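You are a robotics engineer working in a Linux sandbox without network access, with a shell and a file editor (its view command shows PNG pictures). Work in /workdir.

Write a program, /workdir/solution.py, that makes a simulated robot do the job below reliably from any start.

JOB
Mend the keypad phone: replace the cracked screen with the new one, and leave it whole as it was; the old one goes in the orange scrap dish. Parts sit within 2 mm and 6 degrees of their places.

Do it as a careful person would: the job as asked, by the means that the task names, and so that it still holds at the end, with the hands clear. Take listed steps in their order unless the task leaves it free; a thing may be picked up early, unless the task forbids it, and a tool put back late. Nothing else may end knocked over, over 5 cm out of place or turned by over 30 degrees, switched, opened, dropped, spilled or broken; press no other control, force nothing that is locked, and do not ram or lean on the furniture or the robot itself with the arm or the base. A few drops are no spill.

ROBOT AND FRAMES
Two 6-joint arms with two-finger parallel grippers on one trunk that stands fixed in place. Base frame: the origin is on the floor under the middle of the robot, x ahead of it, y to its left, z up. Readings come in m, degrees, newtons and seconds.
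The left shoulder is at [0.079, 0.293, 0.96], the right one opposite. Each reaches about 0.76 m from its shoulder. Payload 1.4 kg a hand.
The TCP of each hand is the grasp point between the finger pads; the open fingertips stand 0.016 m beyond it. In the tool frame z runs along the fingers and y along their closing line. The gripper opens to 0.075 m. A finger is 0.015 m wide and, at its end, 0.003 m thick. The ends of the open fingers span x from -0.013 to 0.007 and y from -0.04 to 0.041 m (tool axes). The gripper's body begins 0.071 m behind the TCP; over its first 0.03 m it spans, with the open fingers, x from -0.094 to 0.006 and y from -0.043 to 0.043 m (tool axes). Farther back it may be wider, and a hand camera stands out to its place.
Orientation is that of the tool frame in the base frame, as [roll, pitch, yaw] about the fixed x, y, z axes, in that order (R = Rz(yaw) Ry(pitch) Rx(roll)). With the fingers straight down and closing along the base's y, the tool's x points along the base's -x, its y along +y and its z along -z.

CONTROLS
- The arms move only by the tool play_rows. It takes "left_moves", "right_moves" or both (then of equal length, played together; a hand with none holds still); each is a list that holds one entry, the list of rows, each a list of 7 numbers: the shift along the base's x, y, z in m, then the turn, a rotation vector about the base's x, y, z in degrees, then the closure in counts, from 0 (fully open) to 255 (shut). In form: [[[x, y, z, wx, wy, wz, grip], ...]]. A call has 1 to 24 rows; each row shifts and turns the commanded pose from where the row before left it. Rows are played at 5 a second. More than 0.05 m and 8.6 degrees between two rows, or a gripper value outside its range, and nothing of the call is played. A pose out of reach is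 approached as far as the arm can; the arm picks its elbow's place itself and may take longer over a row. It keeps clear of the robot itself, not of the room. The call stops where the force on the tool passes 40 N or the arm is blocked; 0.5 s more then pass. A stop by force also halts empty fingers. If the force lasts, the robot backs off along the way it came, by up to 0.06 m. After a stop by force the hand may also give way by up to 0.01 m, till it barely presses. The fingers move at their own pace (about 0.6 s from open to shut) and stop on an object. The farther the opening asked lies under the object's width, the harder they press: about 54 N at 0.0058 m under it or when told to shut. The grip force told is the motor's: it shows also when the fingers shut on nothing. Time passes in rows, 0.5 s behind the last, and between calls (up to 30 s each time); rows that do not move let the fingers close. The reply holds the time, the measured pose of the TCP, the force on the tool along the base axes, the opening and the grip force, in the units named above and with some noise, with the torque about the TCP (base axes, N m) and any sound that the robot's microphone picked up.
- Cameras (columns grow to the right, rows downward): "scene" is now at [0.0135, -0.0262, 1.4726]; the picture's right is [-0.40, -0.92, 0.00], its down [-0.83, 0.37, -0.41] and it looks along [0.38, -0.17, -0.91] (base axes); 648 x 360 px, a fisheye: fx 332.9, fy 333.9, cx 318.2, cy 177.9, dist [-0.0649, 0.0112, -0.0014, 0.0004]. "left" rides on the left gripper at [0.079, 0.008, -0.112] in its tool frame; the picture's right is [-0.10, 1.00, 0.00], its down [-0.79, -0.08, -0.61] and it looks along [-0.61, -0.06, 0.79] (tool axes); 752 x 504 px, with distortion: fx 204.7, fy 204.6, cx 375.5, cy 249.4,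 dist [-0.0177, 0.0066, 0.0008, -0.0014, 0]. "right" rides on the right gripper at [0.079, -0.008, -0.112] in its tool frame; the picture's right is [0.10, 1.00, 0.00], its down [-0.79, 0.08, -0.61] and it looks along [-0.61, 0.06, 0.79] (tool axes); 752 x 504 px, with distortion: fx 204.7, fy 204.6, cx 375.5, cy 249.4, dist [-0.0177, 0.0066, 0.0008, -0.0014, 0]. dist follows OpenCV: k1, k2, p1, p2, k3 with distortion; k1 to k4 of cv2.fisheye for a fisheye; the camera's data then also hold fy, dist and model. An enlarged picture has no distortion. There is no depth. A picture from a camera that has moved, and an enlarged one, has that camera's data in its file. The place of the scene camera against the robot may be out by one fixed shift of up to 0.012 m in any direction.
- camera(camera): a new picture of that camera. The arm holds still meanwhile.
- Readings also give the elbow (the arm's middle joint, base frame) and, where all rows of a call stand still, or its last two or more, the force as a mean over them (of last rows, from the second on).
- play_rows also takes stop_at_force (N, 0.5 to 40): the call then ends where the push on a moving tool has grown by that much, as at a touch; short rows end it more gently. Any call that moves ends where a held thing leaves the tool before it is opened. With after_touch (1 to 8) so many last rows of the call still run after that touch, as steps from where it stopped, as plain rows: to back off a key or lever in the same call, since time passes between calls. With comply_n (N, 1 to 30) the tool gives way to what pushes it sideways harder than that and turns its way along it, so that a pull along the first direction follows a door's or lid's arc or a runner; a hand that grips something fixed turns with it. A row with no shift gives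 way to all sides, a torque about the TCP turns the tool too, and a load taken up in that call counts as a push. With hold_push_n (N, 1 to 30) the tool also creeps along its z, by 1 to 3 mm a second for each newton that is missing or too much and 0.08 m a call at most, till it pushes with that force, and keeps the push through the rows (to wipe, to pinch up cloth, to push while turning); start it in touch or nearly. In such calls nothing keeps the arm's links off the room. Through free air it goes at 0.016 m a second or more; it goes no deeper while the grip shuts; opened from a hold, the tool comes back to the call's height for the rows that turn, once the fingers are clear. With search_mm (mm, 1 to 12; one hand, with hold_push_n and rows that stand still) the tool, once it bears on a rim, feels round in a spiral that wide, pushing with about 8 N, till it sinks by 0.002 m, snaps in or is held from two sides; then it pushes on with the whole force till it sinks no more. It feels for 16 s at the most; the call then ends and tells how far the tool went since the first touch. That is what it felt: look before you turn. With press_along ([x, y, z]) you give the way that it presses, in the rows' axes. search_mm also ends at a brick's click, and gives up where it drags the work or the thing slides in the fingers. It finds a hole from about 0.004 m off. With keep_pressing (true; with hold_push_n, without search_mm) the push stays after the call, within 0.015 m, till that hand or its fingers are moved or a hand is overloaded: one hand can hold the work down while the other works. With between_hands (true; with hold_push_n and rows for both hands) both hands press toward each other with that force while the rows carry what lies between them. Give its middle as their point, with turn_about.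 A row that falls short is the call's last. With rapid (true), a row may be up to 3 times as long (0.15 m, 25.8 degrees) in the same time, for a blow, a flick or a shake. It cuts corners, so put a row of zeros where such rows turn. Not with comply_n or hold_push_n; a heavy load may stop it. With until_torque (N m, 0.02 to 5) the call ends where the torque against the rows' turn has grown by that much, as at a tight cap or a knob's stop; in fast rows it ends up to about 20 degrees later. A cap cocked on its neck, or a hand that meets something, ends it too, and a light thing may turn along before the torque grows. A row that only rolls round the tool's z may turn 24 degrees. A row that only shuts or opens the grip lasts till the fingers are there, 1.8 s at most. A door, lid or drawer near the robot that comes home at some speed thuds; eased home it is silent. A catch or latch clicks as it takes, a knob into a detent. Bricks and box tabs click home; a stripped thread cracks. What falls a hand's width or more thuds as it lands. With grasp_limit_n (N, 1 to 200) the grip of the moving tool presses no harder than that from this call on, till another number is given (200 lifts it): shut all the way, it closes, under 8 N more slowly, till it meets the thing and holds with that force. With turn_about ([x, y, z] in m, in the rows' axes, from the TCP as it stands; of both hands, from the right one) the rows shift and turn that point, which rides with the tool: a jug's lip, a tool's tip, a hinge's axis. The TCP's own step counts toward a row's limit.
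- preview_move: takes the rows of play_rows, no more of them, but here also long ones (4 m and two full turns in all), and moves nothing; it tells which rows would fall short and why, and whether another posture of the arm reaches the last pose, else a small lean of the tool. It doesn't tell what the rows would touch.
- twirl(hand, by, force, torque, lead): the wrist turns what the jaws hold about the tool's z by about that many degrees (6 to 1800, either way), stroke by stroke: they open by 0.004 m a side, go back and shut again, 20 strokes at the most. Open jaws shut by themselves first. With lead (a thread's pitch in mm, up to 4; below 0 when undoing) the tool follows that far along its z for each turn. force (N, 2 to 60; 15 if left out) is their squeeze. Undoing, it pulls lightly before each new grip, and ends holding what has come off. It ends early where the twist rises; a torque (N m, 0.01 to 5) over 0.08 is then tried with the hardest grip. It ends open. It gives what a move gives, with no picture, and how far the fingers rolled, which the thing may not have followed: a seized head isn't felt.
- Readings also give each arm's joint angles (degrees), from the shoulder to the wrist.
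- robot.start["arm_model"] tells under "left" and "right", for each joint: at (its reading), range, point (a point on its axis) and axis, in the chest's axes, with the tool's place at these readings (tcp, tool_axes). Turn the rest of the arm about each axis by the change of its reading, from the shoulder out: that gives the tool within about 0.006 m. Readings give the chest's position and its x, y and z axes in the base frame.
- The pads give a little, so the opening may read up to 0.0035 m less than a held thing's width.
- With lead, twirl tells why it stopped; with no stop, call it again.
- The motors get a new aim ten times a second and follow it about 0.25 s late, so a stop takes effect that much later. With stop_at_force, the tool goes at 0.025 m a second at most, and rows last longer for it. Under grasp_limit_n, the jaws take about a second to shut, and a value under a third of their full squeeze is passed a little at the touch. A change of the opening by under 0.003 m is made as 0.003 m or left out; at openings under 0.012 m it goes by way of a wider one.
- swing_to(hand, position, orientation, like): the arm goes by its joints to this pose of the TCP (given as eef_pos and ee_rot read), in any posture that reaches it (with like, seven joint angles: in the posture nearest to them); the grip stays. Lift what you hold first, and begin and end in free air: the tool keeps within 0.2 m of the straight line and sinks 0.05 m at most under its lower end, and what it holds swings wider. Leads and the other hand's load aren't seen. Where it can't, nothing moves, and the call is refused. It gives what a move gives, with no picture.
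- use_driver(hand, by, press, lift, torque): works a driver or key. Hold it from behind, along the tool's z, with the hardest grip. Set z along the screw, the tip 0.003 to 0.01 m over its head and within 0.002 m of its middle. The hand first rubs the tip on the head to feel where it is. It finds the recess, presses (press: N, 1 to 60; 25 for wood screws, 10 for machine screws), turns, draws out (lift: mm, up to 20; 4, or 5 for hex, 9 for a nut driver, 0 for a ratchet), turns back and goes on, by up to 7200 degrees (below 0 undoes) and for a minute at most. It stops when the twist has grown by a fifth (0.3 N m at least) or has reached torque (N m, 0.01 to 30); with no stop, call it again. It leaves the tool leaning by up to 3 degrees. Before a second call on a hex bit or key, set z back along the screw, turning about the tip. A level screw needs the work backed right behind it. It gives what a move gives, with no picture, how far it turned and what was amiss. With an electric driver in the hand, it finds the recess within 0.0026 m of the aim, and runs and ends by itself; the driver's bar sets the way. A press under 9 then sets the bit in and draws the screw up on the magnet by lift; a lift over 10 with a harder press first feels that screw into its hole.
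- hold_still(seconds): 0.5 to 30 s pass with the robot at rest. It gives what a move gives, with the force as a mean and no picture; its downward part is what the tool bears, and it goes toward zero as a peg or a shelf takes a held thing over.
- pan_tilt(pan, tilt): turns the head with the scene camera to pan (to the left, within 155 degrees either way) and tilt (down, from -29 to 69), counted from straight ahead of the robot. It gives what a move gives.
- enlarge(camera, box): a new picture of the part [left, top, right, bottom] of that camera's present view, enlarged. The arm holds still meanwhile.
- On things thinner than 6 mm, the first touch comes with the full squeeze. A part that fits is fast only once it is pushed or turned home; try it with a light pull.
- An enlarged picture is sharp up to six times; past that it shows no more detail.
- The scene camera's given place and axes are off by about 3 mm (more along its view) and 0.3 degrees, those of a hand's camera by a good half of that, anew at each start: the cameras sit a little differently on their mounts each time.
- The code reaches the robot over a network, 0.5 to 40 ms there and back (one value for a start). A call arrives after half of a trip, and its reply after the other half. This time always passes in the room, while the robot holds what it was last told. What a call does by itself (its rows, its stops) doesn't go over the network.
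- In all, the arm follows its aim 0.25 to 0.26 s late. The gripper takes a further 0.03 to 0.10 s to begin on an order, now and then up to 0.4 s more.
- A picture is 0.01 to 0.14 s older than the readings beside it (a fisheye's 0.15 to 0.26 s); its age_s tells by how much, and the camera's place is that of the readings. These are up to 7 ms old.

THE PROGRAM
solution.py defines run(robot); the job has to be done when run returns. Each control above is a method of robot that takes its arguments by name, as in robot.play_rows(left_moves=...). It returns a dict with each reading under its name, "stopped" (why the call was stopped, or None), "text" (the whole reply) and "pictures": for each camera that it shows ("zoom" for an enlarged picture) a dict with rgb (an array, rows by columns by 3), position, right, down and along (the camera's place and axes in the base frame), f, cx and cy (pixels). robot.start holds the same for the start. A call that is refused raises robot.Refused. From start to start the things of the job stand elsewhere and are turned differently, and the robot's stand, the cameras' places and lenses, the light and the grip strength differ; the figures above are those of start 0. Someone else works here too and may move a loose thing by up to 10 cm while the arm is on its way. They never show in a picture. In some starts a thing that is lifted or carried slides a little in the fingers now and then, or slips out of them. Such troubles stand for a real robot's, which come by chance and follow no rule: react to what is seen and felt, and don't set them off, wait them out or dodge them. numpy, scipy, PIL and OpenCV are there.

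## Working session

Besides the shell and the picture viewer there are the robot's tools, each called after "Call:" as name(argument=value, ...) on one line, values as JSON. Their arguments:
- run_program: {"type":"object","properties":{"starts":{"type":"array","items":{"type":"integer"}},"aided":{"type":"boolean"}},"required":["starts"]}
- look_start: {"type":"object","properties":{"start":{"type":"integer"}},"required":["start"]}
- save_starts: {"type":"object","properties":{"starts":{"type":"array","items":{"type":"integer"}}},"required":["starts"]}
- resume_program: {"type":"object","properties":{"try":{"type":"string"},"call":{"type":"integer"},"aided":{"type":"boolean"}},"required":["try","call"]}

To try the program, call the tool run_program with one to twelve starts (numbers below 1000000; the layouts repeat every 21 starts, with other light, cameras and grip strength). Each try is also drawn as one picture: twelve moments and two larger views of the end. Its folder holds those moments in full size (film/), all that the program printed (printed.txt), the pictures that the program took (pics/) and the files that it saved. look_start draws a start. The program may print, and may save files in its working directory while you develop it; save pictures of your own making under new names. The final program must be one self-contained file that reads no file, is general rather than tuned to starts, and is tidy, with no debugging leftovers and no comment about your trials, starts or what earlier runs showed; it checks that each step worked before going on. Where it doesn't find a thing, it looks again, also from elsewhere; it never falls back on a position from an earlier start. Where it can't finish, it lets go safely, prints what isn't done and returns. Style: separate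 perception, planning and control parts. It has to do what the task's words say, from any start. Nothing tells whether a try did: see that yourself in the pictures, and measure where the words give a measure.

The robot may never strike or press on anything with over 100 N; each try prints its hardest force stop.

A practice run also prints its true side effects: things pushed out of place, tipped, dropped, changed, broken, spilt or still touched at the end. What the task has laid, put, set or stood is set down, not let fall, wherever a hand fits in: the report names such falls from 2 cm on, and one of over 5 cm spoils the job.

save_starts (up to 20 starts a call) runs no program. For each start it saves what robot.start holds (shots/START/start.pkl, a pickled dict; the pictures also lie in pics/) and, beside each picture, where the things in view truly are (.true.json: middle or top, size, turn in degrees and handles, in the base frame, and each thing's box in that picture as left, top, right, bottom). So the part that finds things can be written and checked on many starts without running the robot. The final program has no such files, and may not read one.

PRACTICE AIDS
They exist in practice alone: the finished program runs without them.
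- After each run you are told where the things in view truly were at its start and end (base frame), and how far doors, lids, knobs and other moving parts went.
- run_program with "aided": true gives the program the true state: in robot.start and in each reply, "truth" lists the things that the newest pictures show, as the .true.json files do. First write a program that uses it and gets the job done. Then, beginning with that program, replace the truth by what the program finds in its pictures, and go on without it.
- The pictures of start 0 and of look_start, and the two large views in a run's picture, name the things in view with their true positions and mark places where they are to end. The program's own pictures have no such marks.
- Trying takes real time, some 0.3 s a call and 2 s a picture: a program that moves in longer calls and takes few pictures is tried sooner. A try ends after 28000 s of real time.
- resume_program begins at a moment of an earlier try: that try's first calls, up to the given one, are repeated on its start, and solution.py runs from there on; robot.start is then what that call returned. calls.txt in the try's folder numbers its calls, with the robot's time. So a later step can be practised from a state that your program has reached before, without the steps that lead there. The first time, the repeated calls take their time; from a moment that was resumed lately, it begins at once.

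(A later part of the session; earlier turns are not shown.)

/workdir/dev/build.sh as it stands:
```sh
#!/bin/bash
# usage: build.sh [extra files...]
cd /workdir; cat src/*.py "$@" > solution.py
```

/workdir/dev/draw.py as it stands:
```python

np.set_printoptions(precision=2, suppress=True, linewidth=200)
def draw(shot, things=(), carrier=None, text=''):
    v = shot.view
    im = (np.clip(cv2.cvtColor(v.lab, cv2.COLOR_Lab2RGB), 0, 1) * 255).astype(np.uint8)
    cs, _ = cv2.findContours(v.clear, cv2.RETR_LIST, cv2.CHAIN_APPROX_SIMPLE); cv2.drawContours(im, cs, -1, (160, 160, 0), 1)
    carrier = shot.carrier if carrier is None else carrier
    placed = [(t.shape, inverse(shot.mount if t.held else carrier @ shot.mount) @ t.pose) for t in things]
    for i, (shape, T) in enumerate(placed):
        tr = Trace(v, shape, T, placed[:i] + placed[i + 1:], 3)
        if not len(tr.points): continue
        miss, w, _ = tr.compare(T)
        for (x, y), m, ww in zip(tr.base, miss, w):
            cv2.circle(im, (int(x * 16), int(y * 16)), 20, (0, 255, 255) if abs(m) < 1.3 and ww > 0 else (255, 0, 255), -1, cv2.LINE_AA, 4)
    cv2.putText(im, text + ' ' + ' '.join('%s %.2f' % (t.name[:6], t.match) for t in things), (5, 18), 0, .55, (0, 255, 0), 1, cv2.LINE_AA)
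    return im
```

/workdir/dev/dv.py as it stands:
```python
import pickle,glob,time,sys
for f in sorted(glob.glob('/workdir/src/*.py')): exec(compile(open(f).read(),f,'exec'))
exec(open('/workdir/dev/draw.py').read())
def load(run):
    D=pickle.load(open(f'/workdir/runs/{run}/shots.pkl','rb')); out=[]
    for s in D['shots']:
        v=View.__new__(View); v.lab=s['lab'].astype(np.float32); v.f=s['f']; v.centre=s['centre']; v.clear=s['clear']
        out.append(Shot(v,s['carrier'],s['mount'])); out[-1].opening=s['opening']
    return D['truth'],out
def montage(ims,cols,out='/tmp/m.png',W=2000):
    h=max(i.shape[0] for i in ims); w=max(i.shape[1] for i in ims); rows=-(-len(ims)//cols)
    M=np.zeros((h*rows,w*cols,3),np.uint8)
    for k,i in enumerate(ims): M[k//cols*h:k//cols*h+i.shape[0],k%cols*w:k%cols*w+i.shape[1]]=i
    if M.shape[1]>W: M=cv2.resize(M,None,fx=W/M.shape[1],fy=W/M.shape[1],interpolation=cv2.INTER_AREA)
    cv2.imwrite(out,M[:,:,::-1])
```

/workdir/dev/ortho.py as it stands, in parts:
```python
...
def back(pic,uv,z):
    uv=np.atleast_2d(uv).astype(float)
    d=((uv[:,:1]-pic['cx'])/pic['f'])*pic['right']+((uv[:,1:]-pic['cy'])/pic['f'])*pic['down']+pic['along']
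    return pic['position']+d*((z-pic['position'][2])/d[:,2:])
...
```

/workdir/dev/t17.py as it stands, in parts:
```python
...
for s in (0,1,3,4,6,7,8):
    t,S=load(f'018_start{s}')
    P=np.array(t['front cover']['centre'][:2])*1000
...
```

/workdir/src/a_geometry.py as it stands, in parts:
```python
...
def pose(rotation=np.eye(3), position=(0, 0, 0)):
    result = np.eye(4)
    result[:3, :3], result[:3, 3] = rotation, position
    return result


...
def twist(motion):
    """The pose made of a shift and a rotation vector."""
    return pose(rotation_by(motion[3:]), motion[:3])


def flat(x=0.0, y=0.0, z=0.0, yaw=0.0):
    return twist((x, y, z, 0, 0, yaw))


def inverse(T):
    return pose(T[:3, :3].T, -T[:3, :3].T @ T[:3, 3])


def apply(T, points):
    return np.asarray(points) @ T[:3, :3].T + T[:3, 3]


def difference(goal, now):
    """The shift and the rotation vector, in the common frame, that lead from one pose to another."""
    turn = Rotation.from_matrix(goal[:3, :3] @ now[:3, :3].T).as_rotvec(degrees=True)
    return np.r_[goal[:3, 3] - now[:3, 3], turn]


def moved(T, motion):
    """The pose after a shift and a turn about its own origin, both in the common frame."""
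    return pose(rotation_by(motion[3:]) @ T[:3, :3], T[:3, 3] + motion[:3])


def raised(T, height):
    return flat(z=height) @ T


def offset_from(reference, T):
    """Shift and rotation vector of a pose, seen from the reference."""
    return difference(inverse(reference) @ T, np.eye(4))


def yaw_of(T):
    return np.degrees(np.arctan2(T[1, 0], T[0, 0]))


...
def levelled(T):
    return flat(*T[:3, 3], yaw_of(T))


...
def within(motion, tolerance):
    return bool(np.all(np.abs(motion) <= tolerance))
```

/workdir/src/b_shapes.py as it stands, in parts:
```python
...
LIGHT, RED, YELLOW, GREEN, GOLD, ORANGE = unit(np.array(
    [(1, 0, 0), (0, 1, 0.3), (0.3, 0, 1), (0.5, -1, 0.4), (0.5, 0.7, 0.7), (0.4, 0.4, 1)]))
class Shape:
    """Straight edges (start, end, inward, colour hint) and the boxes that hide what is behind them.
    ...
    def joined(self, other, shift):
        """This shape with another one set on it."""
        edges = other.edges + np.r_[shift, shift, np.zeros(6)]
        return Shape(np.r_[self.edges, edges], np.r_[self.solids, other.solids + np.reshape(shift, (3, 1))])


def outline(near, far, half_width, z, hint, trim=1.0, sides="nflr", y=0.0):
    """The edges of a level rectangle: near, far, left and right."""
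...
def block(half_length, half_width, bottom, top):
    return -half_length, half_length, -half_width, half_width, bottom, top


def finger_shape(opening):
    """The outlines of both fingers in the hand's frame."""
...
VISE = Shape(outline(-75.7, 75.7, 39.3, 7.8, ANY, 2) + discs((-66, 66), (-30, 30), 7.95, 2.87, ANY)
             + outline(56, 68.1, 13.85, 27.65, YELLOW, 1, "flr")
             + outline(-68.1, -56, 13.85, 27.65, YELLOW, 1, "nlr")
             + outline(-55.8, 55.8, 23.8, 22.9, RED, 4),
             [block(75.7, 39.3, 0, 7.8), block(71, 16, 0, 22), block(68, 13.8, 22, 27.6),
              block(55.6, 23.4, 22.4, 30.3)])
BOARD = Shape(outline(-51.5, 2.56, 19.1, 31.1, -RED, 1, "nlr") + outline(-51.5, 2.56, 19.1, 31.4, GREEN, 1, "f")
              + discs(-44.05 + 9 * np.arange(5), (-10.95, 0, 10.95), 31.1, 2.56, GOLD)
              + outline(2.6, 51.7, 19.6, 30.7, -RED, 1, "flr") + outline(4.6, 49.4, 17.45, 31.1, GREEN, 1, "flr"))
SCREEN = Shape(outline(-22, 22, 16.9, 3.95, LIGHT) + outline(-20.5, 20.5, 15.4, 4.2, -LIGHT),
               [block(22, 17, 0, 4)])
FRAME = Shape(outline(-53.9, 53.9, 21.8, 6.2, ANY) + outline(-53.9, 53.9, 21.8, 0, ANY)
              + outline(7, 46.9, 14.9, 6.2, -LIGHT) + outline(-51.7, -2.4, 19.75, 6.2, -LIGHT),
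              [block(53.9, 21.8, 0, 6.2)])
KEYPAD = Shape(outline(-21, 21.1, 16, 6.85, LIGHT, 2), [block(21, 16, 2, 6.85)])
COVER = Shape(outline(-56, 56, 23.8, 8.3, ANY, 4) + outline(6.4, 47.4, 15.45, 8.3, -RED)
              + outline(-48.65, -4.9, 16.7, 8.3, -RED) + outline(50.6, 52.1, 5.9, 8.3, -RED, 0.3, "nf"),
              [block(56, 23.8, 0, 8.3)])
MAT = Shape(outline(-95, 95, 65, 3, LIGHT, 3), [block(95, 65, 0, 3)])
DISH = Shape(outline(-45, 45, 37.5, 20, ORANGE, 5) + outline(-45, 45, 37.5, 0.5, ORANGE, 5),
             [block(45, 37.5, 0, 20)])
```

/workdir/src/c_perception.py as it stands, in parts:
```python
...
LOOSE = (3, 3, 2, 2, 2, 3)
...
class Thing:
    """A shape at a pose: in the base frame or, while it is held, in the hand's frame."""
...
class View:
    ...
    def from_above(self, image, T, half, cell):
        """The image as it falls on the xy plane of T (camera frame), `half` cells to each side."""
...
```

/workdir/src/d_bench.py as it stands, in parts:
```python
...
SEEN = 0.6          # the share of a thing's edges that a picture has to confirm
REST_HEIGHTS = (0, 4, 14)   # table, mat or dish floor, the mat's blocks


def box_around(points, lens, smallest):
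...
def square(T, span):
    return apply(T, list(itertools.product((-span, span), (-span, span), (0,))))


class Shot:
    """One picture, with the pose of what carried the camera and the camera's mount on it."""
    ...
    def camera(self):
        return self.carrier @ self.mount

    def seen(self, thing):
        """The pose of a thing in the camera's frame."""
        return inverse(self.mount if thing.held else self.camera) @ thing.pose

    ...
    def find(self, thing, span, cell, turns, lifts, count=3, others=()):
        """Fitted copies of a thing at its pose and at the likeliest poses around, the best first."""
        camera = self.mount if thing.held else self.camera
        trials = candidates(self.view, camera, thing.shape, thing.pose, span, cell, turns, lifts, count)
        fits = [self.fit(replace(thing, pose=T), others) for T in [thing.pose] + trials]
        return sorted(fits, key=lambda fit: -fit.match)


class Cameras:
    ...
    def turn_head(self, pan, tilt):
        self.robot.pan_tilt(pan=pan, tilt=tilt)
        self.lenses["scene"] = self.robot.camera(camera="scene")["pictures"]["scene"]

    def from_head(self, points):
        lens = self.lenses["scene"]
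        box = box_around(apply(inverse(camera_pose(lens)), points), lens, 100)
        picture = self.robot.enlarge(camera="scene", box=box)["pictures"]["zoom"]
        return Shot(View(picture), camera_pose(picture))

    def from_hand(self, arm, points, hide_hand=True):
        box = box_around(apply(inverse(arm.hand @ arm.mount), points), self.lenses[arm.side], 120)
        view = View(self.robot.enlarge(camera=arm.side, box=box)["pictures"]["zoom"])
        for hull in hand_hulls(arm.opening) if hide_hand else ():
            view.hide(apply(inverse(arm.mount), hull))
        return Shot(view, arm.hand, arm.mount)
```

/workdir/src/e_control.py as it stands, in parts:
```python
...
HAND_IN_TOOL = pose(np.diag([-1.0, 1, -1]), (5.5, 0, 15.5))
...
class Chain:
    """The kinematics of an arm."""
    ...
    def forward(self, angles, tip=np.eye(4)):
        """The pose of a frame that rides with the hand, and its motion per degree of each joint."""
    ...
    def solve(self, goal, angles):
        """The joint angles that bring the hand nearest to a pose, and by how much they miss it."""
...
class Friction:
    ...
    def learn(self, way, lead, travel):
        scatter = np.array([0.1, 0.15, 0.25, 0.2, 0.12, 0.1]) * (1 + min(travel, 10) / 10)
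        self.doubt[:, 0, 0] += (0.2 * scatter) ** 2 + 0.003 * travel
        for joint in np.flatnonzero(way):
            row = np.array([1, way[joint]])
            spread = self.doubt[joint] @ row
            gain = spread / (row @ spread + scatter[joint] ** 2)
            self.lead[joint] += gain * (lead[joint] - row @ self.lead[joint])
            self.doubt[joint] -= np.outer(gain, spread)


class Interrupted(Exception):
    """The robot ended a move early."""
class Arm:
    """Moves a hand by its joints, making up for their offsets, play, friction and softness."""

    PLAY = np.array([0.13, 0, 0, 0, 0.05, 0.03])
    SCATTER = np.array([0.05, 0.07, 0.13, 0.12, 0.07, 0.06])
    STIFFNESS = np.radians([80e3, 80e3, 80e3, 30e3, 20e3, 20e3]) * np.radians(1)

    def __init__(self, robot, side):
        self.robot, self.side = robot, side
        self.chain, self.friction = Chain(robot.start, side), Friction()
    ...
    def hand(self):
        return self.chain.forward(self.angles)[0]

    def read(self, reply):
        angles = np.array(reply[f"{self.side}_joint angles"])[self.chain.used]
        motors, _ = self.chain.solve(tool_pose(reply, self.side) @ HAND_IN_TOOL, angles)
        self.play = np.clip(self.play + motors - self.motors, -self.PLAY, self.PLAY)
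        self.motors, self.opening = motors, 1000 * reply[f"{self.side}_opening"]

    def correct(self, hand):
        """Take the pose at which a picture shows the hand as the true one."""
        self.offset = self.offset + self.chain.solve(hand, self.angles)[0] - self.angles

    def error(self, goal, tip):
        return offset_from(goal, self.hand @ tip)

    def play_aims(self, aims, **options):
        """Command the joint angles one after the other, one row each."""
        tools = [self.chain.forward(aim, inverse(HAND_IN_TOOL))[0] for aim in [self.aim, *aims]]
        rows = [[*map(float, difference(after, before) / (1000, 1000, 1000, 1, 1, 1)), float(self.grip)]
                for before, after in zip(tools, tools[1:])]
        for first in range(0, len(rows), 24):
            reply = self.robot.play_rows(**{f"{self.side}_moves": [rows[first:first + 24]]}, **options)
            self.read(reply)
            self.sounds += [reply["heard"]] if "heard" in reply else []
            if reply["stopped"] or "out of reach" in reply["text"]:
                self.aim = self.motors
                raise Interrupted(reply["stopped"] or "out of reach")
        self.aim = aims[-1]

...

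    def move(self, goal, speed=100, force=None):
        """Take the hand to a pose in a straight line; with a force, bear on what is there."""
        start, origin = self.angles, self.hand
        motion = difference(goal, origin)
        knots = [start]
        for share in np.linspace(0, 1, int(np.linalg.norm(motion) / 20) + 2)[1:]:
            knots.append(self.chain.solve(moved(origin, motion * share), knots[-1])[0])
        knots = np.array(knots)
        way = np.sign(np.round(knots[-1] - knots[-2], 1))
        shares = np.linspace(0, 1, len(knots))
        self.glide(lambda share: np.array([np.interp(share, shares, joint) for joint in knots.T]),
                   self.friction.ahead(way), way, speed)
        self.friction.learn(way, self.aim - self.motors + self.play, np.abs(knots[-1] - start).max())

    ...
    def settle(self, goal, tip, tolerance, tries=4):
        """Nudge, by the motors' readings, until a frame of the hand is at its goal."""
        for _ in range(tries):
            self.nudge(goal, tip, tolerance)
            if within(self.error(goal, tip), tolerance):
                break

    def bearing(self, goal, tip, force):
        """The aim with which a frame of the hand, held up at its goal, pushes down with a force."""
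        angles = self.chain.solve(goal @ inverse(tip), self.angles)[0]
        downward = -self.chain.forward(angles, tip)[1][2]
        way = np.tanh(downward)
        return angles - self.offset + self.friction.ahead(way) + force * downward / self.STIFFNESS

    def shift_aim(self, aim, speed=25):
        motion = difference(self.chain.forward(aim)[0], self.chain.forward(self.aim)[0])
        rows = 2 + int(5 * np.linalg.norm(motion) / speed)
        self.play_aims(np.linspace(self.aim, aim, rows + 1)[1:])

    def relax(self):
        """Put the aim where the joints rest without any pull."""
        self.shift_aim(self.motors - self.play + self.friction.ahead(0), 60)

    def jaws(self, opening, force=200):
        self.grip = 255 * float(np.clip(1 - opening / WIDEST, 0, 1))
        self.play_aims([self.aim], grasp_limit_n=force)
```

```bash
cd /workdir; python3 - <<'E'
s=open('src/b_shapes.py').read()
a=s.index('MAT = ')
s=s[:a]+'''MAT = Shape(outline(-95, 95, 65, 3, LIGHT, 3), [block(95, 65, 0, 3)])
DISH = Shape(outline(-45, 45, 37.5, 19.7, ORANGE, 7) + outline(-43.2, 43.2, 35.7, 0.5, ORANGE, 7),
             [block(45, 37.5, 0, 20)], plain=True)


@dataclass(frozen=True)
class Part:
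    """A part of the phone: where it sits, and how it is gripped and put back."""
    shape: Shape
    seat: np.ndarray    # its place in the vise's frame
    width: float
    heel: float         # where along it the fingertips' heels go
    bite: tuple         # the least and the most that they may stay above its underside
    squeeze: float
    entry: float        # the height over its seat from which it may touch the phone
    push: float         # the force that sends it home


PARTS = {
    "cracked screen": Part(SCREEN, flat(27, 0, 31.1), 34, -3, (0.3, 2.6), 20, 1.5, 0),
    "new screen": Part(SCREEN, flat(27, 0, 31.1), 34, -3, (0.5, 2.5), 20, 1.5, 0),
    "frame": Part(FRAME.joined(KEYPAD, (-27, 0, 2.7)), flat(0, 0, 30.3), 43.6, -9, (0.7, 3.7), 30, 5, 20),
    "cover": Part(COVER, flat(0, 0, 30.3), 47.6, -4, (1.2, 5.0), 30, 7, 20),
}
FRAME_REST = flat(30, 31, 13)       # on the mat
DISH_FLOOR = flat(z=4)


'''
open('src/b_shapes.py','w').write(s)
E
cat > dev/t18.py <<'E'
exec(open('/workdir/dev/dv.py').read())
import json
st=pickle.load(open('/workdir/shots/0/start.pkl','rb'))
for s in range(20):
    st=pickle.load(open(f'/workdir/shots/{s}/start.pkl','rb')); C=Chain(st,'left')
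    T={t['name']:t for f in glob.glob(f'/workdir/shots/{s}/pics/*.true.json') for t in json.load(open(f))['things']}
    P=flat(*np.array(T['front cover']['centre'][:2])*1000,750); d=T['scrap dish']; D=flat(*np.array(d['centre'][:2])*1000,755,(d['yaw']+180)%180-90)
    home=C.solve(flat(300,250,900),C.zero)[0]
    def lean(G,elbow):
        for l in range(4,50):
            a,m=C.solve(G@twist((0,0,0,0,-l,0)),home)
            if m<.1 and a[2]>=elbow: return l,a.round(0)
        return None,None
    print(s,P[:2,3],D[:2,3],round(yaw_of(D)),'scr',lean(P@flat(24,0,55),55)[0],'hover',lean(P@flat(0,0,85),50)[0],'dish',[lean(D@flat(0,0,45,y),40)[0] for y in (0,-90)],'radial',lean(flat(*D[:2,3],800,np.degrees(np.arctan2(D[1,3]-293,D[0,3]-79))),40)[0],
      'park',[C.solve(P@flat(-122,0,3,y)@twist((0,0,0,0,-15,0)),home)[0].round(0) for y in (90,-90)])
E
python3 dev/t18.py
```

```text
0 [515. 100.] [515. -26.] -2 scr 18 hover 13 dish [24, 31] radial 22 park [array([ 31.,  41.,  98.,  49., 103., 118.]), array([ 31.,  37., 105.,  30.,  77., -58.])]
1 [415. 100.] [376.   2.] 2 scr 4 hover 4 dish [4, 4] radial 4 park [array([ 40.,  27., 122.,  41., 101., 118.]), array([ 41.,  24., 128.,  18.,  79., -48.])]
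2 [415.   0.] [ 334. -184.] -34 scr 9 hover 4 dish [22, 34] radial 21 park [array([ 52.,  40., 100.,  52.,  99., 118.]), array([ 52.,  35., 109.,  24.,  81., -37.])]
3 [465. 150.] [458.  46.] 4 scr 4 hover 4 dish [4, 4] radial 4 park [array([ 28.,  29., 119.,  39., 103., 118.]), array([ 28.,  26., 124.,  23.,  77., -61.])]
4 [515. 150.] [544.  27.] 29 scr 14 hover 8 dish [30, 22] radial 21 park [array([ 24.,  36., 106.,  44., 104., 115.]), array([ 24.,  34., 111.,  29.,  76., -65.])]
5 [515.  50.] [ 466. -103.] 21 scr 23 hover 18 dish [49, 26] radial 24 park [array([ 37.,  46.,  88.,  55., 102., 118.]), array([ 37.,  42.,  96.,  33.,  78., -52.])]
6 [515. 150.] [496. -50.] 36 scr 14 hover 8 dish [None, 22] radial 22 park [array([ 24.,  36., 106.,  44., 104., 115.]), array([ 24.,  34., 111.,  29.,  76., -65.])]
7 [565. 150.] [467.  35.] 3 scr 25 hover 19 dish [4, 4] radial 5 park [array([ 21.,  44.,  91.,  50., 104., 112.]), array([ 21.,  42.,  96.,  36.,  76., -68.])]
8 [415. 100.] [340.  -1.] -15 scr 4 hover 4 dish [4, 4] radial 4 park [array([ 40.,  27., 122.,  41., 101., 118.]), array([ 41.,  24., 128.,  18.,  79., -48.])]
9 [515.  50.] [559. -85.] 3 scr 23 hover 18 dish [46, None] radial 37 park [array([ 37.,  46.,  88.,  55., 102., 118.]), array([ 37.,  42.,  96.,  33.,  78., -52.])]
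10 [465.   0.] [ 502. -107.] -28 scr 20 hover 15 dish [31, None] radial 31 park [array([ 46.,  46.,  89.,  56., 100., 118.]), array([ 47.,  41.,  98.,  30.,  80., -42.])]
11 [515.  50.] [ 494. -161.] 7 scr 23 hover 18 dish [None, 45] radial 38 park [array([ 37.,  46.,  88.,  55., 102., 118.]), array([ 37.,  42.,  96.,  33.,  78., -52.])]
12 [415. 100.] [340. -30.] -1 scr 4 hover 4 dish [4, 4] radial 4 park [array([ 40.,  27., 122.,  41., 101., 118.]), array([ 41.,  24., 128.,  18.,  79., -48.])]
13 [515. 100.] [517. -34.] 14 scr 18 hover 13 dish [30, 27] radial 23 park [array([ 31.,  41.,  98.,  49., 103., 118.]), array([ 31.,  37., 105.,  30.,  77., -58.])]
14 [465.  50.] [402. -87.] -7 scr 13 hover 7 dish [12, 13] radial 12 park [array([ 41.,  39., 101.,  50., 101., 118.]), array([ 42.,  35., 109.,  26.,  79., -48.])]
15 [465.   0.] [ 458. -178.] 9 scr 20 hover 15 dish [None, 39] radial 35 park [array([ 46.,  46.,  89.,  56., 100., 118.]), array([ 47.,  41.,  98.,  30.,  80., -42.])]
16 [515.  50.] [460. -89.] 35 scr 23 hover 18 dish [None, 21] radial 21 park [array([ 37.,  46.,  88.,  55., 102., 118.]), array([ 37.,  42.,  96.,  33.,  78., -52.])]
17 [465.   0.] [ 449. -219.] 18 scr 20 hover 15 dish [None, 43] radial 41 park [array([ 46.,  46.,  89.,  56., 100., 118.]), array([ 47.,  41.,  98.,  30.,  80., -42.])]
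18 [515. 100.] [560. -55.] 5 scr 18 hover 13 dish [41, 47] radial 33 park [array([ 31.,  41.,  98.,  49., 103., 118.]), array([ 31.,  37., 104.,  30.,  77., -58.])]
19 [415. -50.] [ 435. -234.] 19 scr 19 hover 14 dish [None, 44] radial 42 park [array([ 56.,  47.,  86.,  59.,  98., 118.]), array([ 56.,  42.,  96.,  29.,  82., -33.])]
```

```bash
cd /workdir; python3 - <<'E'
s=open('src/d_bench.py').read()
s=s.replace('''        return Shot(view, arm.hand, arm.mount)

''','''        return Shot(view, arm.hand, arm.mount)


def is_cracked(shot, screen):
    """Cracks show as fine bright lines in the otherwise smooth glass."""
    plane = (shot.seen(screen) @ flat(z=4), 50, 0.25)
    glass = shot.view.from_above(shot.view.lab[..., 0].copy(), *plane)
    lines = (glass - cv2.medianBlur(cv2.GaussianBlur(glass, (0, 0), 2), 5)) > 4
    return lines[shot.view.from_above(shot.view.clear, *plane) > 0].mean() > 0.02


def open_table(shot, vise, half, cell):
    """A map, about the vise, of the bare table top: smooth ground that borders on the vise."""
    plane = (inverse(shot.camera) @ vise, half, cell)
    top = cv2.GaussianBlur(shot.view.from_above(shot.view.lab, *plane), (0, 0), 1.0)
    slope = np.linalg.norm([cv2.Sobel(top, -1, *order, scale=1 / 8) for order in ((1, 0), (0, 1))], axis=(0, 3))
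    smooth = (slope < 1.8) & (shot.view.from_above(shot.view.clear, *plane) > 0)
    labels = cv2.connectedComponents(smooth.astype(np.uint8), connectivity=4)[1]
    y, x = np.abs(np.mgrid[-half:half + 1, -half:half + 1]) * cell
    beyond_vise = np.maximum(x - VISE.solids[0, 0, 1], y - VISE.solids[0, 1, 1])
    around = labels[(beyond_vise > 8) & (beyond_vise < 25) & smooth]
    return labels == np.bincount(around).argmax()


class Lost(Exception):
    """A thing is not where it was expected."""


class Bench:
    """What is known about the things; every look brings it up to date."""

    WORK_AREA = flat(480, 50, 750)
    HEAD_POSES = ((10, 58), (-20, 55), (35, 55), (0, 40))

    def __init__(self, robot):
        self.cameras = Cameras(robot)
        self.vise, self.table, self.things = None, None, {}
        self.seated = ["cracked screen", "frame", "cover"]

    def phone(self, without=None):
        """The vise with all that sits in it."""
        shape = VISE.joined(BOARD, (0, 0, 0))
        for name in self.seated:
            if name != without:
                shape = shape.joined(PARTS[name].shape, PARTS[name].seat[:3, 3])
        return Thing("phone", shape, self.vise, (8, 8, 8, 4, 4, 4))

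    def survey(self):
        """Find the phone, the mat, the dish and the new screen with the head's camera."""
        wanted = [Thing("mat", MAT, None), Thing("dish", DISH, None), Thing("new screen", SCREEN, None)]
        for head in self.HEAD_POSES:
            self.cameras.turn_head(*head)
            shot = self.cameras.from_head(square(self.WORK_AREA if self.vise is None else self.vise, 300))
            if self.vise is None and not self.find_phone(shot):
                continue
            wanted = [thing for thing in wanted if not self.scan(shot, replace(thing, pose=self.vise), 290, 1.5)]
            if not wanted:
                return
        raise Lost("phone" if self.vise is None else wanted[0].name)

    def find_phone(self, shot):
        guess = Thing("phone", VISE.joined(COVER, PARTS["cover"].seat[:3, 3]), self.WORK_AREA, (9, 9, 30, .3, .3, 9))
        for turns, lifts in ((range(-6, 7, 6), (-25, 0, 25)), (range(-42, 43, 6), range(-100, 101, 25))):
            phone = shot.find(guess, 280, 2, turns, lifts)[0]
            if phone.match > SEEN:
                phone = self.cameras.from_head(square(phone.pose, 90)).find(phone, 10, 1, (0,), (-10, 0, 10), 1)[0]
                self.vise = levelled(phone.pose)
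                self.table = open_table(shot, self.vise, MAP_HALF, MAP_CELL)
                for name in self.seated:
                    self.things[name] = Thing(name, PARTS[name].shape, self.vise @ PARTS[name].seat)
                return True
        return False

    def scan(self, shot, thing, span, cell):
        """Search a wide picture for a thing that lies flat; tells whether it is there."""
        guess = replace(thing, pose=flat(*thing.pose[:2, 3], self.vise[2, 3], yaw_of(thing.pose)),
                        slack=(9, 9, 2, 1, 1, 9))
        step = int(np.clip(300 / thing.shape.radius, 3, 9))
        half_turn = 180 if thing.name in ("frame", "cover") else 90
        lifts = REST_HEIGHTS if thing.name in PARTS else (0,)
        twins = [other for other in self.things.values() if other.shape is thing.shape and other.name != thing.name]
        for fit in shot.find(guess, span, cell, range(-half_turn, half_turn, step), lifts, 4):
            if fit.match > SEEN and all(np.linalg.norm(offset_from(twin.pose, fit.pose)[:2]) > 20 for twin in twins):
                self.things[thing.name] = replace(fit, slack=LOOSE)
                return True
        return False

    def calibrate(self, arm):
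        """Measure, against a plain background, where the hand's camera sits over the fingertips."""
        mounts = []
        for opening in (60, 46, 32):
            arm.jaws(opening)
            fingers = Thing("fingers", finger_shape(arm.opening), np.eye(4), (2, 2, 2, .2, .2, .2), held=True)
            corners = itertools.product((-3, 25), (-45, 45), (-5, 45))
            fit = self.cameras.from_hand(arm, apply(arm.hand, list(corners)), hide_hand=False).fit(fingers)
            if fit.match > 0.5:
                mounts.append(offset_from(arm.mount, inverse(fit.pose) @ arm.mount))
        if not mounts:
            raise Lost("fingers")
        arm.mount = arm.mount @ twist(np.median(mounts, axis=0))

    def follow(self, shot, name):
        """Bring the pose of a held part up to date."""
        part = self.things[name]
        fit = shot.fit(part)
        if fit.match < min(part.match - 0.1, 0.8) or fit.match < SEEN:
            fit = shot.find(part, 20, 0.7, (0,), (-3, 0), 2)[0]
        if fit.match < 0.4:
            raise Lost(name)
        self.things[name] = fit
        return [fit]

    def sight_phone(self, arm, held=None, span=0, close_up=None):
        """Look at the phone, which tells where the hand truly is, and at what the hand holds."""
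        points = apply(self.vise, VISE.corners) if close_up is None else square(close_up, 36)
        shot = self.cameras.from_hand(arm, square(self.vise, 75 + span) if span > 20 else points)
        others = self.follow(shot, held) if held else []
        fit = shot.fit(self.phone(), others)
        if span or fit.match < SEEN:
            span = max(span, 12)
            fit = shot.find(self.phone(), span, 1.0 + span / 60, np.array([-.2, 0, .2]) * span,
                            np.array([-.4, -.2, 0, .2, .4]) * span, 3, others)[0]
        if fit.match < 0.45:
            raise Lost("phone")
        arm.correct(self.vise @ inverse(fit.pose) @ arm.hand)
        shot.carrier = arm.hand
        return shot

    def sight(self, arm, name, held=None, span=14):
        """Look closely at a thing near its known place."""
        thing = self.things[name]
        if name in self.seated:
            shot = self.sight_phone(arm, held, span, thing.pose if thing.shape is SCREEN and not span else None)
            fit = shot.fit(replace(thing, pose=self.vise @ PARTS[name].seat, slack=(.5, .5, .1, .1, .1, .5)))
        else:
            points = square(thing.pose, thing.shape.radius + span)
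            shot = self.cameras.from_hand(arm, np.r_[points, square(arm.hand, 30)])
            others = self.follow(shot, held) if held else []
            fit = shot.fit(thing, others)
            if span or fit.match < SEEN:
                fit = shot.find(thing, max(span, 8), 1, (-5, 0, 5), (-6, -3, 0, 3, 6), 3, others)[0]
            if fit.match < 0.5:
                raise Lost(name)
        self.things[name] = replace(fit, slack=LOOSE)
        return shot


''')
s=s.replace('''REST_HEIGHTS = (0, 4, 14)   # table, mat or dish floor, the mat's blocks
''','''REST_HEIGHTS = (0, 4, 14)   # table, mat or dish floor, the mat's blocks
MAP_HALF, MAP_CELL = 130, 2.0
''')
open('src/d_bench.py','w').write(s)
E
cat > dev/t19.py <<'E'
exec(open('/workdir/dev/dv.py').read())
PHONE=VISE.joined(COVER,(0,0,30.3)); ims=[]
for s in (0,1,3,4,6,7,8):
    t,S=load(f'018_start{s}')
    P=np.array(t['front cover']['centre'][:2])*1000
    ph=S[0].find(Thing('phone',PHONE,flat(*P,750),(9,9,30,.3,.3,9)),30,2,(0,),range(-20,21,10),1)[0]
    W=levelled(ph.pose); m=open_table(S[0],W,130,2.)
    top=S[0].view.from_above(S[0].view.lab,inverse(S[0].camera)@W,130,2.)
    im=(np.clip(cv2.cvtColor(top, cv2.COLOR_Lab2RGB), 0, 1) * 255).astype(np.uint8); im[m]=im[m]*.6+np.array([0,100,0])
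    ims.append(cv2.resize(np.ascontiguousarray(im.transpose(1,0,2)[::-1,::-1]),None,fx=1.5,fy=1.5))
montage(ims,4,W=1600)
E
python3 dev/t19.py
```

```text
(no output)
```

View /tmp/m.png

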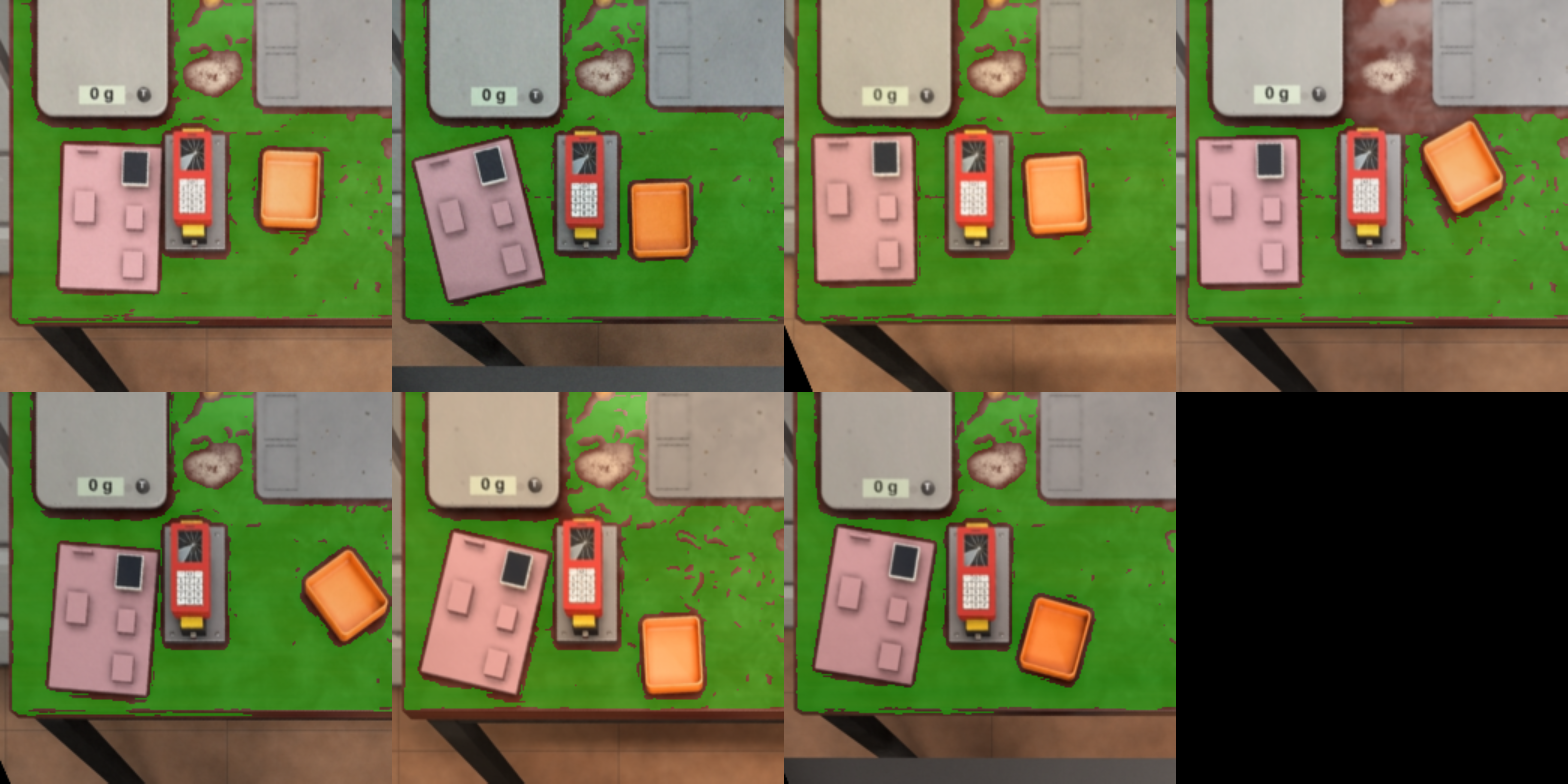

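```bash
cd /workdir; python3 - <<'E'
s=open('src/d_bench.py').read()
s=s.replace('''    return labels == np.bincount(around).argmax()
''','''    table = (labels == np.bincount(around).argmax()).astype(np.uint8)
    return cv2.morphologyEx(table, cv2.MORPH_CLOSE, np.ones((5, 5), np.uint8))
''')
open('src/d_bench.py','w').write(s)

s=open('src/e_control.py').read()
s=s.replace('''            self.lead[joint] += gain * (lead[joint] - row @ self.lead[joint])''','''            self.lead[joint] += gain * np.clip(lead[joint] - row @ self.lead[joint], -1, 1)''')
a=s.index('    def play_aims'); b=s.index('        for first in range')
s=s[:a]+'''    def play_aims(self, aims, **options):
        """Command the joint angles one after the other, as a rule in one row each."""
        tools = [self.chain.forward(aim, inverse(HAND_IN_TOOL))[0] for aim in [self.aim, *aims]]
        rows = []
        for before, after in zip(tools, tools[1:]):
            step = difference(after, before)
            count = 1 + int(max(np.linalg.norm(step[:3]) / 45, np.linalg.norm(step[3:]) / 8))
            rows += count * [[*map(float, step / count / (1000, 1000, 1000, 1, 1, 1)), float(self.grip)]]
'''+s[b:]
s=s.replace('''    def move(self, goal, speed=100, force=None):
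        """Take the hand to a pose in a straight line; with a force, bear on what is there."""''','''    def move(self, goal, speed=100):
        """Take the hand to a pose in a straight line."""''')
s=s.replace('''            knots.append(self.chain.solve(moved(origin, motion * share), knots[-1])[0])
''','''            angles, miss = self.chain.solve(moved(origin, motion * share), knots[-1])
            if miss > 2:
                raise Interrupted("out of reach")
            knots.append(angles)
''')
open('src/e_control.py','w').write(s)
E
git mv 2>/dev/null; mv src/e_control.py src/f_control.py
cat > src/e_planning.py <<'E'
# ======================================================================================
# Planning: grips, heights and places
# ======================================================================================

STEEPEST = 30       # the most that the fingers may lean toward the robot
CLEARANCE = 9       # over the phone's top, for all that is carried


def leaning(lean):
    return twist((0, 0, 0, 0, -lean, 0))


def comfortable(chain, hand):
    """Whether an arm reaches a pose with its elbow well bent and no joint at its limit."""
    angles, miss = chain.solve(hand, chain.zero)
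    return miss < 0.5 and angles[2] > 48 and np.all((angles > chain.low + 5) & (angles < chain.high - 5))


def least_lean(chain, places):
    """The smallest lean with which an arm can work at all of the places, or None."""
    for lean in range(4, STEEPEST + 1, 2):
        if all(comfortable(chain, raised(place, height) @ leaning(lean)) for place in places for height in (0, 25)):
            return lean
    return None


def grip_on(part, lean):
    """The hand's pose in the frame of a part."""
    return flat(part.heel, 0, np.mean(part.bite)) @ leaning(lean)


def with_lean(chain, place):
    """The hand's pose at a place, leaning as far as the arm needs it to."""
    return place @ leaning(least_lean(chain, [place]) or STEEPEST)


def carrying_height(bench):
    return bench.vise[2, 3] + bench.phone().shape.corners[:, 2].max() + CLEARANCE


def free_places(bench, name, yaws):
    """Places on the bare table with room for a part and the fingers, the handiest first."""
    free = bench.table.copy()
    for thing in bench.things.values():
        if thing.name != name and not thing.held:
            cells = apply(inverse(bench.vise) @ thing.pose, thing.shape.corners)[:, :2] / MAP_CELL + MAP_HALF
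            cv2.fillConvexPoly(free, cv2.convexHull(np.round(cells).astype(np.int32)), 0)
    room = cv2.distanceTransform(np.pad(free[1:-1, 1:-1], 1), cv2.DIST_L2, 3) * MAP_CELL
    length, width = PARTS[name].shape.solids[0, :2, 1]
    points = [(x, y, 0) for x in np.linspace(-length, length, 9) for y in (-width, 0, width)]
    points += [(x, y, 0) for x in (-5, 15) for y in (-width - 10, width + 10)]
    places = []
    for x, y, yaw in itertools.product(range(-180, 61, 6), range(-180, 181, 6), yaws):
        place = flat(x, y, 0, yaw)
        column, row = np.clip(apply(place, points)[:, :2] / MAP_CELL + MAP_HALF, 0, 2 * MAP_HALF).astype(int).T
        margin = room[row, column].min()
        if margin > 3:
            places.append((min(margin, 16) - 0.06 * np.hypot(x, y) - 0.01 * abs(yaw), bench.vise @ place))
    return [place for _, place in sorted(places, key=lambda item: -item[0])]


def places_in_dish(dish):
    """Poses for a screen in the middle of the dish, turned least from straight ahead first."""
    places = [dish @ DISH_FLOOR @ flat(yaw=side + turn) for side in (0, 90, 180, 270) for turn in (-15, 0, 15)]
    return sorted((place for place in places if abs(yaw_of(place)) < 75), key=lambda place: abs(yaw_of(place)))


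E
cat > src/g_skills.py <<'E'
# ======================================================================================
# Control: what a hand can do
# ======================================================================================


class Missed(Exception):
    """A step did not have its effect."""


class Hand:
    """Picks, carries, sets down and inserts parts with one arm, guided by its camera."""

    def __init__(self, robot, side, bench):
        self.arm, self.bench, self.held = Arm(robot, side), bench, None
        self.rest = flat(250, 360, 1015) if side == "left" else flat(250, -300, 1015)

    @property
    def load(self):
        """The pose of the held part in the hand's frame."""
        return self.bench.things[self.held].pose

    def retract(self):
        if self.bench.vise is not None and self.arm.hand[2, 3] < carrying_height(self.bench) + 20:
            self.rise(carrying_height(self.bench) + 25)
        self.arm.move(self.rest, 200)

    def rise(self, height):
        self.arm.move(raised(self.arm.hand, height - self.arm.hand[2, 3]), 60)

    def travel(self, goal):
        """Take the hand to a pose, by a way that clears the things on the bench."""
        arm, height = self.arm, carrying_height(self.bench)
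        if self.held:
            lowest = apply(goal @ self.load, PARTS[self.held].shape.corners)[:, 2].min()
            height += max(goal[2, 3] - lowest, 0)
        else:
            height += 10
        if not within(difference(goal, arm.hand), (12, 12, np.inf, 10, 10, 10)):
            if arm.hand[2, 3] < height - 3:
                self.rise(height)
            if goal[2, 3] < height - 3:
                arm.move(raised(goal, height - goal[2, 3]))
        arm.move(goal)

    def get_bearings(self, place):
        """Come in high over a place and learn from the phone where the hand truly is."""
        self.arm.move(with_lean(self.arm.chain, raised(place, 100)), 200)
        self.bench.sight_phone(self.arm, span=40)

    def approach(self, name, onward):
        """Hover over a part with the jaws open. Returns the grip that also suits the onward places."""
        arm, bench, part = self.arm, self.bench, PARTS[name]
        arm.jaws(part.width + (3 if name == "cracked screen" and name in bench.seated else 9))
        for _ in range(3):
            lean = least_lean(arm.chain, [bench.things[name].pose, *onward]) or STEEPEST
            grip = grip_on(part, lean)
            self.travel(raised(bench.things[name].pose @ grip, 24))
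            bench.sight(arm, name)
            if within(arm.error(raised(bench.things[name].pose, 24), inverse(grip)), 12):
                break
        return grip

    def pick(self, name, onward):
        arm, bench, part = self.arm, self.bench, PARTS[name]
        grip = self.approach(name, onward)
        tip, gape = inverse(grip), arm.opening
        over = part.shape.solids[0, 2, 1] - np.mean(part.bite) + 3
        arm.move(bench.things[name].pose @ flat(z=over) @ grip, 40)
        for _ in range(5):
            bench.sight(arm, name, span=0)
            goal = bench.things[name].pose
            if name == "cracked screen" and name in bench.seated:
                self.align(goal @ flat(z=over), tip, (1.5, 0.6, 1.5, 0.7, 2, 1.5))
                arm.shift_aim(arm.bearing(goal, tip, 2))
            else:
                self.align(goal, tip, (1.5, 1.2, 0.5, 0.7, 2, 1.5))
            arm.jaws(0, part.squeeze)
            bite = offset_from(goal, arm.hand)[2]
            log("grip", name, arm.opening, bite, arm.error(goal, tip))
            if -2.5 < arm.opening - part.width < 0.7 and part.bite[0] < bite < part.bite[1]:
                break
            arm.jaws(gape)
            arm.move(goal @ flat(z=over) @ grip, 30)
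        else:
            raise Missed(f"the jaws got no good grip on the {name}")
        self.lift(name)

    def align(self, goal, tip, tolerance):
        if not within(self.arm.error(goal, tip), tolerance):
            self.arm.settle(goal, tip, tolerance)

    def lift(self, name):
        arm, bench = self.arm, self.bench
        x, _, z, _, pitch, _ = offset_from(arm.hand, bench.things[name].pose)
        bench.things[name] = replace(bench.things[name], pose=twist((x, 0, z, 0, pitch, 0)), held=True, match=1.0)
        self.held = name
        if name in bench.seated:
            bench.seated.remove(name)
        start = arm.hand
        for force in (0, 8, 16):
            arm.shift_aim(arm.bearing(raised(start, 16), np.eye(4), -force))
            log("lift", offset_from(start, arm.hand), arm.opening, arm.sounds)
            if arm.hand[2, 3] > start[2, 3] + 9:
                return
        raise Missed(f"the {name} does not come up")

    def touch_down(self, place, force=2.5):
        """Lower the held part until something bears it."""
        arm = self.arm
        for depth in (0, 5, 10):
            aim = arm.bearing(raised(place, -depth), self.load, force)
            arm.shift_aim(aim)
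            log("touch", arm.error(place, self.load))
            if arm.error(place, self.load)[2] > -depth - 2:
                return
        raise Missed(f"nothing bears the {self.held}")

    def let_go(self):
        arm, name = self.arm, self.held
        self.bench.things[name] = replace(self.bench.things[name], pose=arm.hand @ self.load, held=False)
        self.held = None
        arm.relax()
        arm.jaws(PARTS[name].width + 7)
        arm.move(raised(arm.hand, 22), 40)

    def set_down(self, place):
        name = self.held
        self.travel(raised(place, 10) @ inverse(self.load))
        self.align(raised(place, 10), self.load, (2, 2, 4, 1.5, 1.5, 2))
        self.touch_down(place)
        self.let_go()
        self.bench.sight(self.arm, name, span=8)

    def line_up(self, name):
        arm, bench, part = self.arm, self.bench, PARTS[name]
        seat = bench.vise @ part.seat
        close_up = seat if part.shape is SCREEN else None
        self.travel(raised(seat, carrying_height(bench) - seat[2, 3]) @ inverse(self.load))
        bench.sight_phone(arm, name, span=12)
        over = raised(seat, part.entry + 2.5)
        arm.move(over @ inverse(self.load), 30)
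        tolerance = (0.4, 0.4, 1.5, 0.8, 0.8, 0.4)
        for _ in range(4):
            bench.sight_phone(arm, name, close_up=close_up)
            log("line up", arm.error(over, self.load), offset_from(np.eye(4), self.load))
            if within(arm.error(over, self.load), tolerance):
                break
            arm.settle(over, self.load, tolerance)
        return seat


E
cat > dev/dbg.py <<'E'

import pickle, time, base64, zlib
np.set_printoptions(precision=2, suppress=True, linewidth=200)
CALLS = [0]
def log(*a): print('[%d]' % CALLS[0], *[round(x, 2) if isinstance(x, float) else x for x in a])
class Counted:
    def __init__(s, robot): s._r = robot; s.start = robot.start; s.Refused = robot.Refused; s.last = robot.start
    def __getattr__(s, n):
        f = getattr(s._r, n)
        def g(**k):
            CALLS[0] += 1; s.last = r = f(**k); return r
        return g
SHOTS = []
_fh, _fd, _fit, _find = Cameras.from_hand, Cameras.from_head, Shot.fit, Shot.find
def _flush():
    while SHOTS:
        sh = SHOTS.pop(0); best = {}
        for t, carrier, T in sh.fits:
            if t.match >= best.get(t.name, (t,))[0].match: best[t.name] = (t, T)
        s2 = Shot(sh.view, np.eye(4)); ths = [replace(t, pose=T, held=False) for t, T in best.values()]
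        cv2.imwrite('v%03d.jpg' % sh.call, draw(s2, ths, text=str(sh.call))[:, :, ::-1])
def _new(f):
    def g(*a, **k):
        _flush(); sh = f(*a, **k); sh.fits = []; sh.call = CALLS[0]; SHOTS.append(sh); return sh
    return g
Cameras.from_hand, Cameras.from_head = _new(_fh), _new(_fd)
def _fit2(self, thing, others=()):
    r = _fit(self, thing, others)
    if hasattr(self, 'fits'): self.fits.append((r, self.carrier, self.seen(r)))
    return r
Shot.fit = _fit2
def freeze(hands, bench):
    d = dict(calls=CALLS[0], bench=dict(vise=bench.vise, table=bench.table, seated=bench.seated, things={k: (t.pose, t.held, t.match) for k, t in bench.things.items()},
             lenses={k: {a: (b.shape if a == 'rgb' else b) for a, b in v.items()} for k, v in bench.cameras.lenses.items()}),
             hands=[dict(held=h.held, chain=h.arm.chain.__dict__, friction=h.arm.friction.__dict__, arm={k: v for k, v in h.arm.__dict__.items() if k not in ('robot', 'chain', 'friction')}, rest=h.rest) for h in hands])
    open('state%03d.txt' % CALLS[0], 'w').write(base64.b64encode(zlib.compress(pickle.dumps(d))).decode()); log('frozen')
def thaw(robot, text):
    d = pickle.loads(zlib.decompress(base64.b64decode(text))); CALLS[0] = d['calls']; b = d['bench']
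    new = lambda c, dd: (lambda o: (o.__dict__.update(dd), o)[1])(c.__new__(c))
    lenses = {k: {a: (np.zeros(x) if a == 'rgb' else x) for a, x in v.items()} for k, v in b['lenses'].items()}
    shapes = dict(mat=MAT, dish=DISH, **{k: p.shape for k, p in PARTS.items()})
    bench = new(Bench, dict(vise=b['vise'], table=b['table'], seated=b['seated'], cameras=new(Cameras, dict(robot=robot, lenses=lenses)),
                            things={k: Thing(k, shapes[k], p, LOOSE, h, m) for k, (p, h, m) in b['things'].items()}))
    hands = [new(Hand, dict(held=h['held'], rest=h['rest'], bench=bench, arm=new(Arm, dict(h['arm'], robot=robot, chain=new(Chain, h['chain']), friction=new(Friction, h['friction']))))) for h in d['hands']]
    return hands, bench
E
cat > dev/e2.py <<'E'
def run(robot):
    robot = Counted(robot); bench = Bench(robot); L, R = Hand(robot, 'left', bench), Hand(robot, 'right', bench)
    try:
        L.retract(); R.retract(); bench.survey(); log('survey', {k: offset_from(bench.vise, t.pose) for k, t in bench.things.items()})
        L.get_bearings(bench.vise)
        L.travel(with_lean(L.arm.chain, bench.things['mat'].pose @ flat(-80, 10, 45))); m = L.arm.mount; bench.calibrate(L.arm); log('mount', offset_from(m, L.arm.mount))
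        place = free_places(bench, 'cover', (0, -90))[0]; log('place', offset_from(bench.vise, place))
        L.pick('cover', [place]); bench.sight_phone(L.arm, 'cover', span=8); freeze([L, R], bench)
        L.set_down(place)
        L.pick('frame', []); bench.sight_phone(L.arm, 'frame', span=8); freeze([L, R], bench)
        L.travel(bench.things['mat'].pose @ flat(z=15) @ FRAME_REST @ inverse(L.load)); bench.sight(L.arm, 'mat', 'frame')
        L.set_down(bench.things['mat'].pose @ FRAME_REST)
        pl = places_in_dish(bench.things['dish'].pose); pl = min(pl, key=lambda p: least_lean(L.arm.chain, [p]) or 99)
        L.pick('cracked screen', [pl]); bench.sight_phone(L.arm, 'cracked screen', span=8)
        L.travel(raised(pl, 35) @ inverse(L.load)); old = bench.things['dish'].pose; bench.sight(L.arm, 'dish', 'cracked screen')
        L.set_down(bench.things['dish'].pose @ inverse(old) @ pl)
        L.pick('new screen', [bench.vise @ PARTS['new screen'].seat])
        L.line_up('new screen'); freeze([L, R], bench)
    finally:
        _flush(); log('cpu', time.process_time(), L.arm.friction.lead.T)
E
dev/build.sh dev/draw.py dev/dbg.py dev/e2.py
```

```text
(no output)
```

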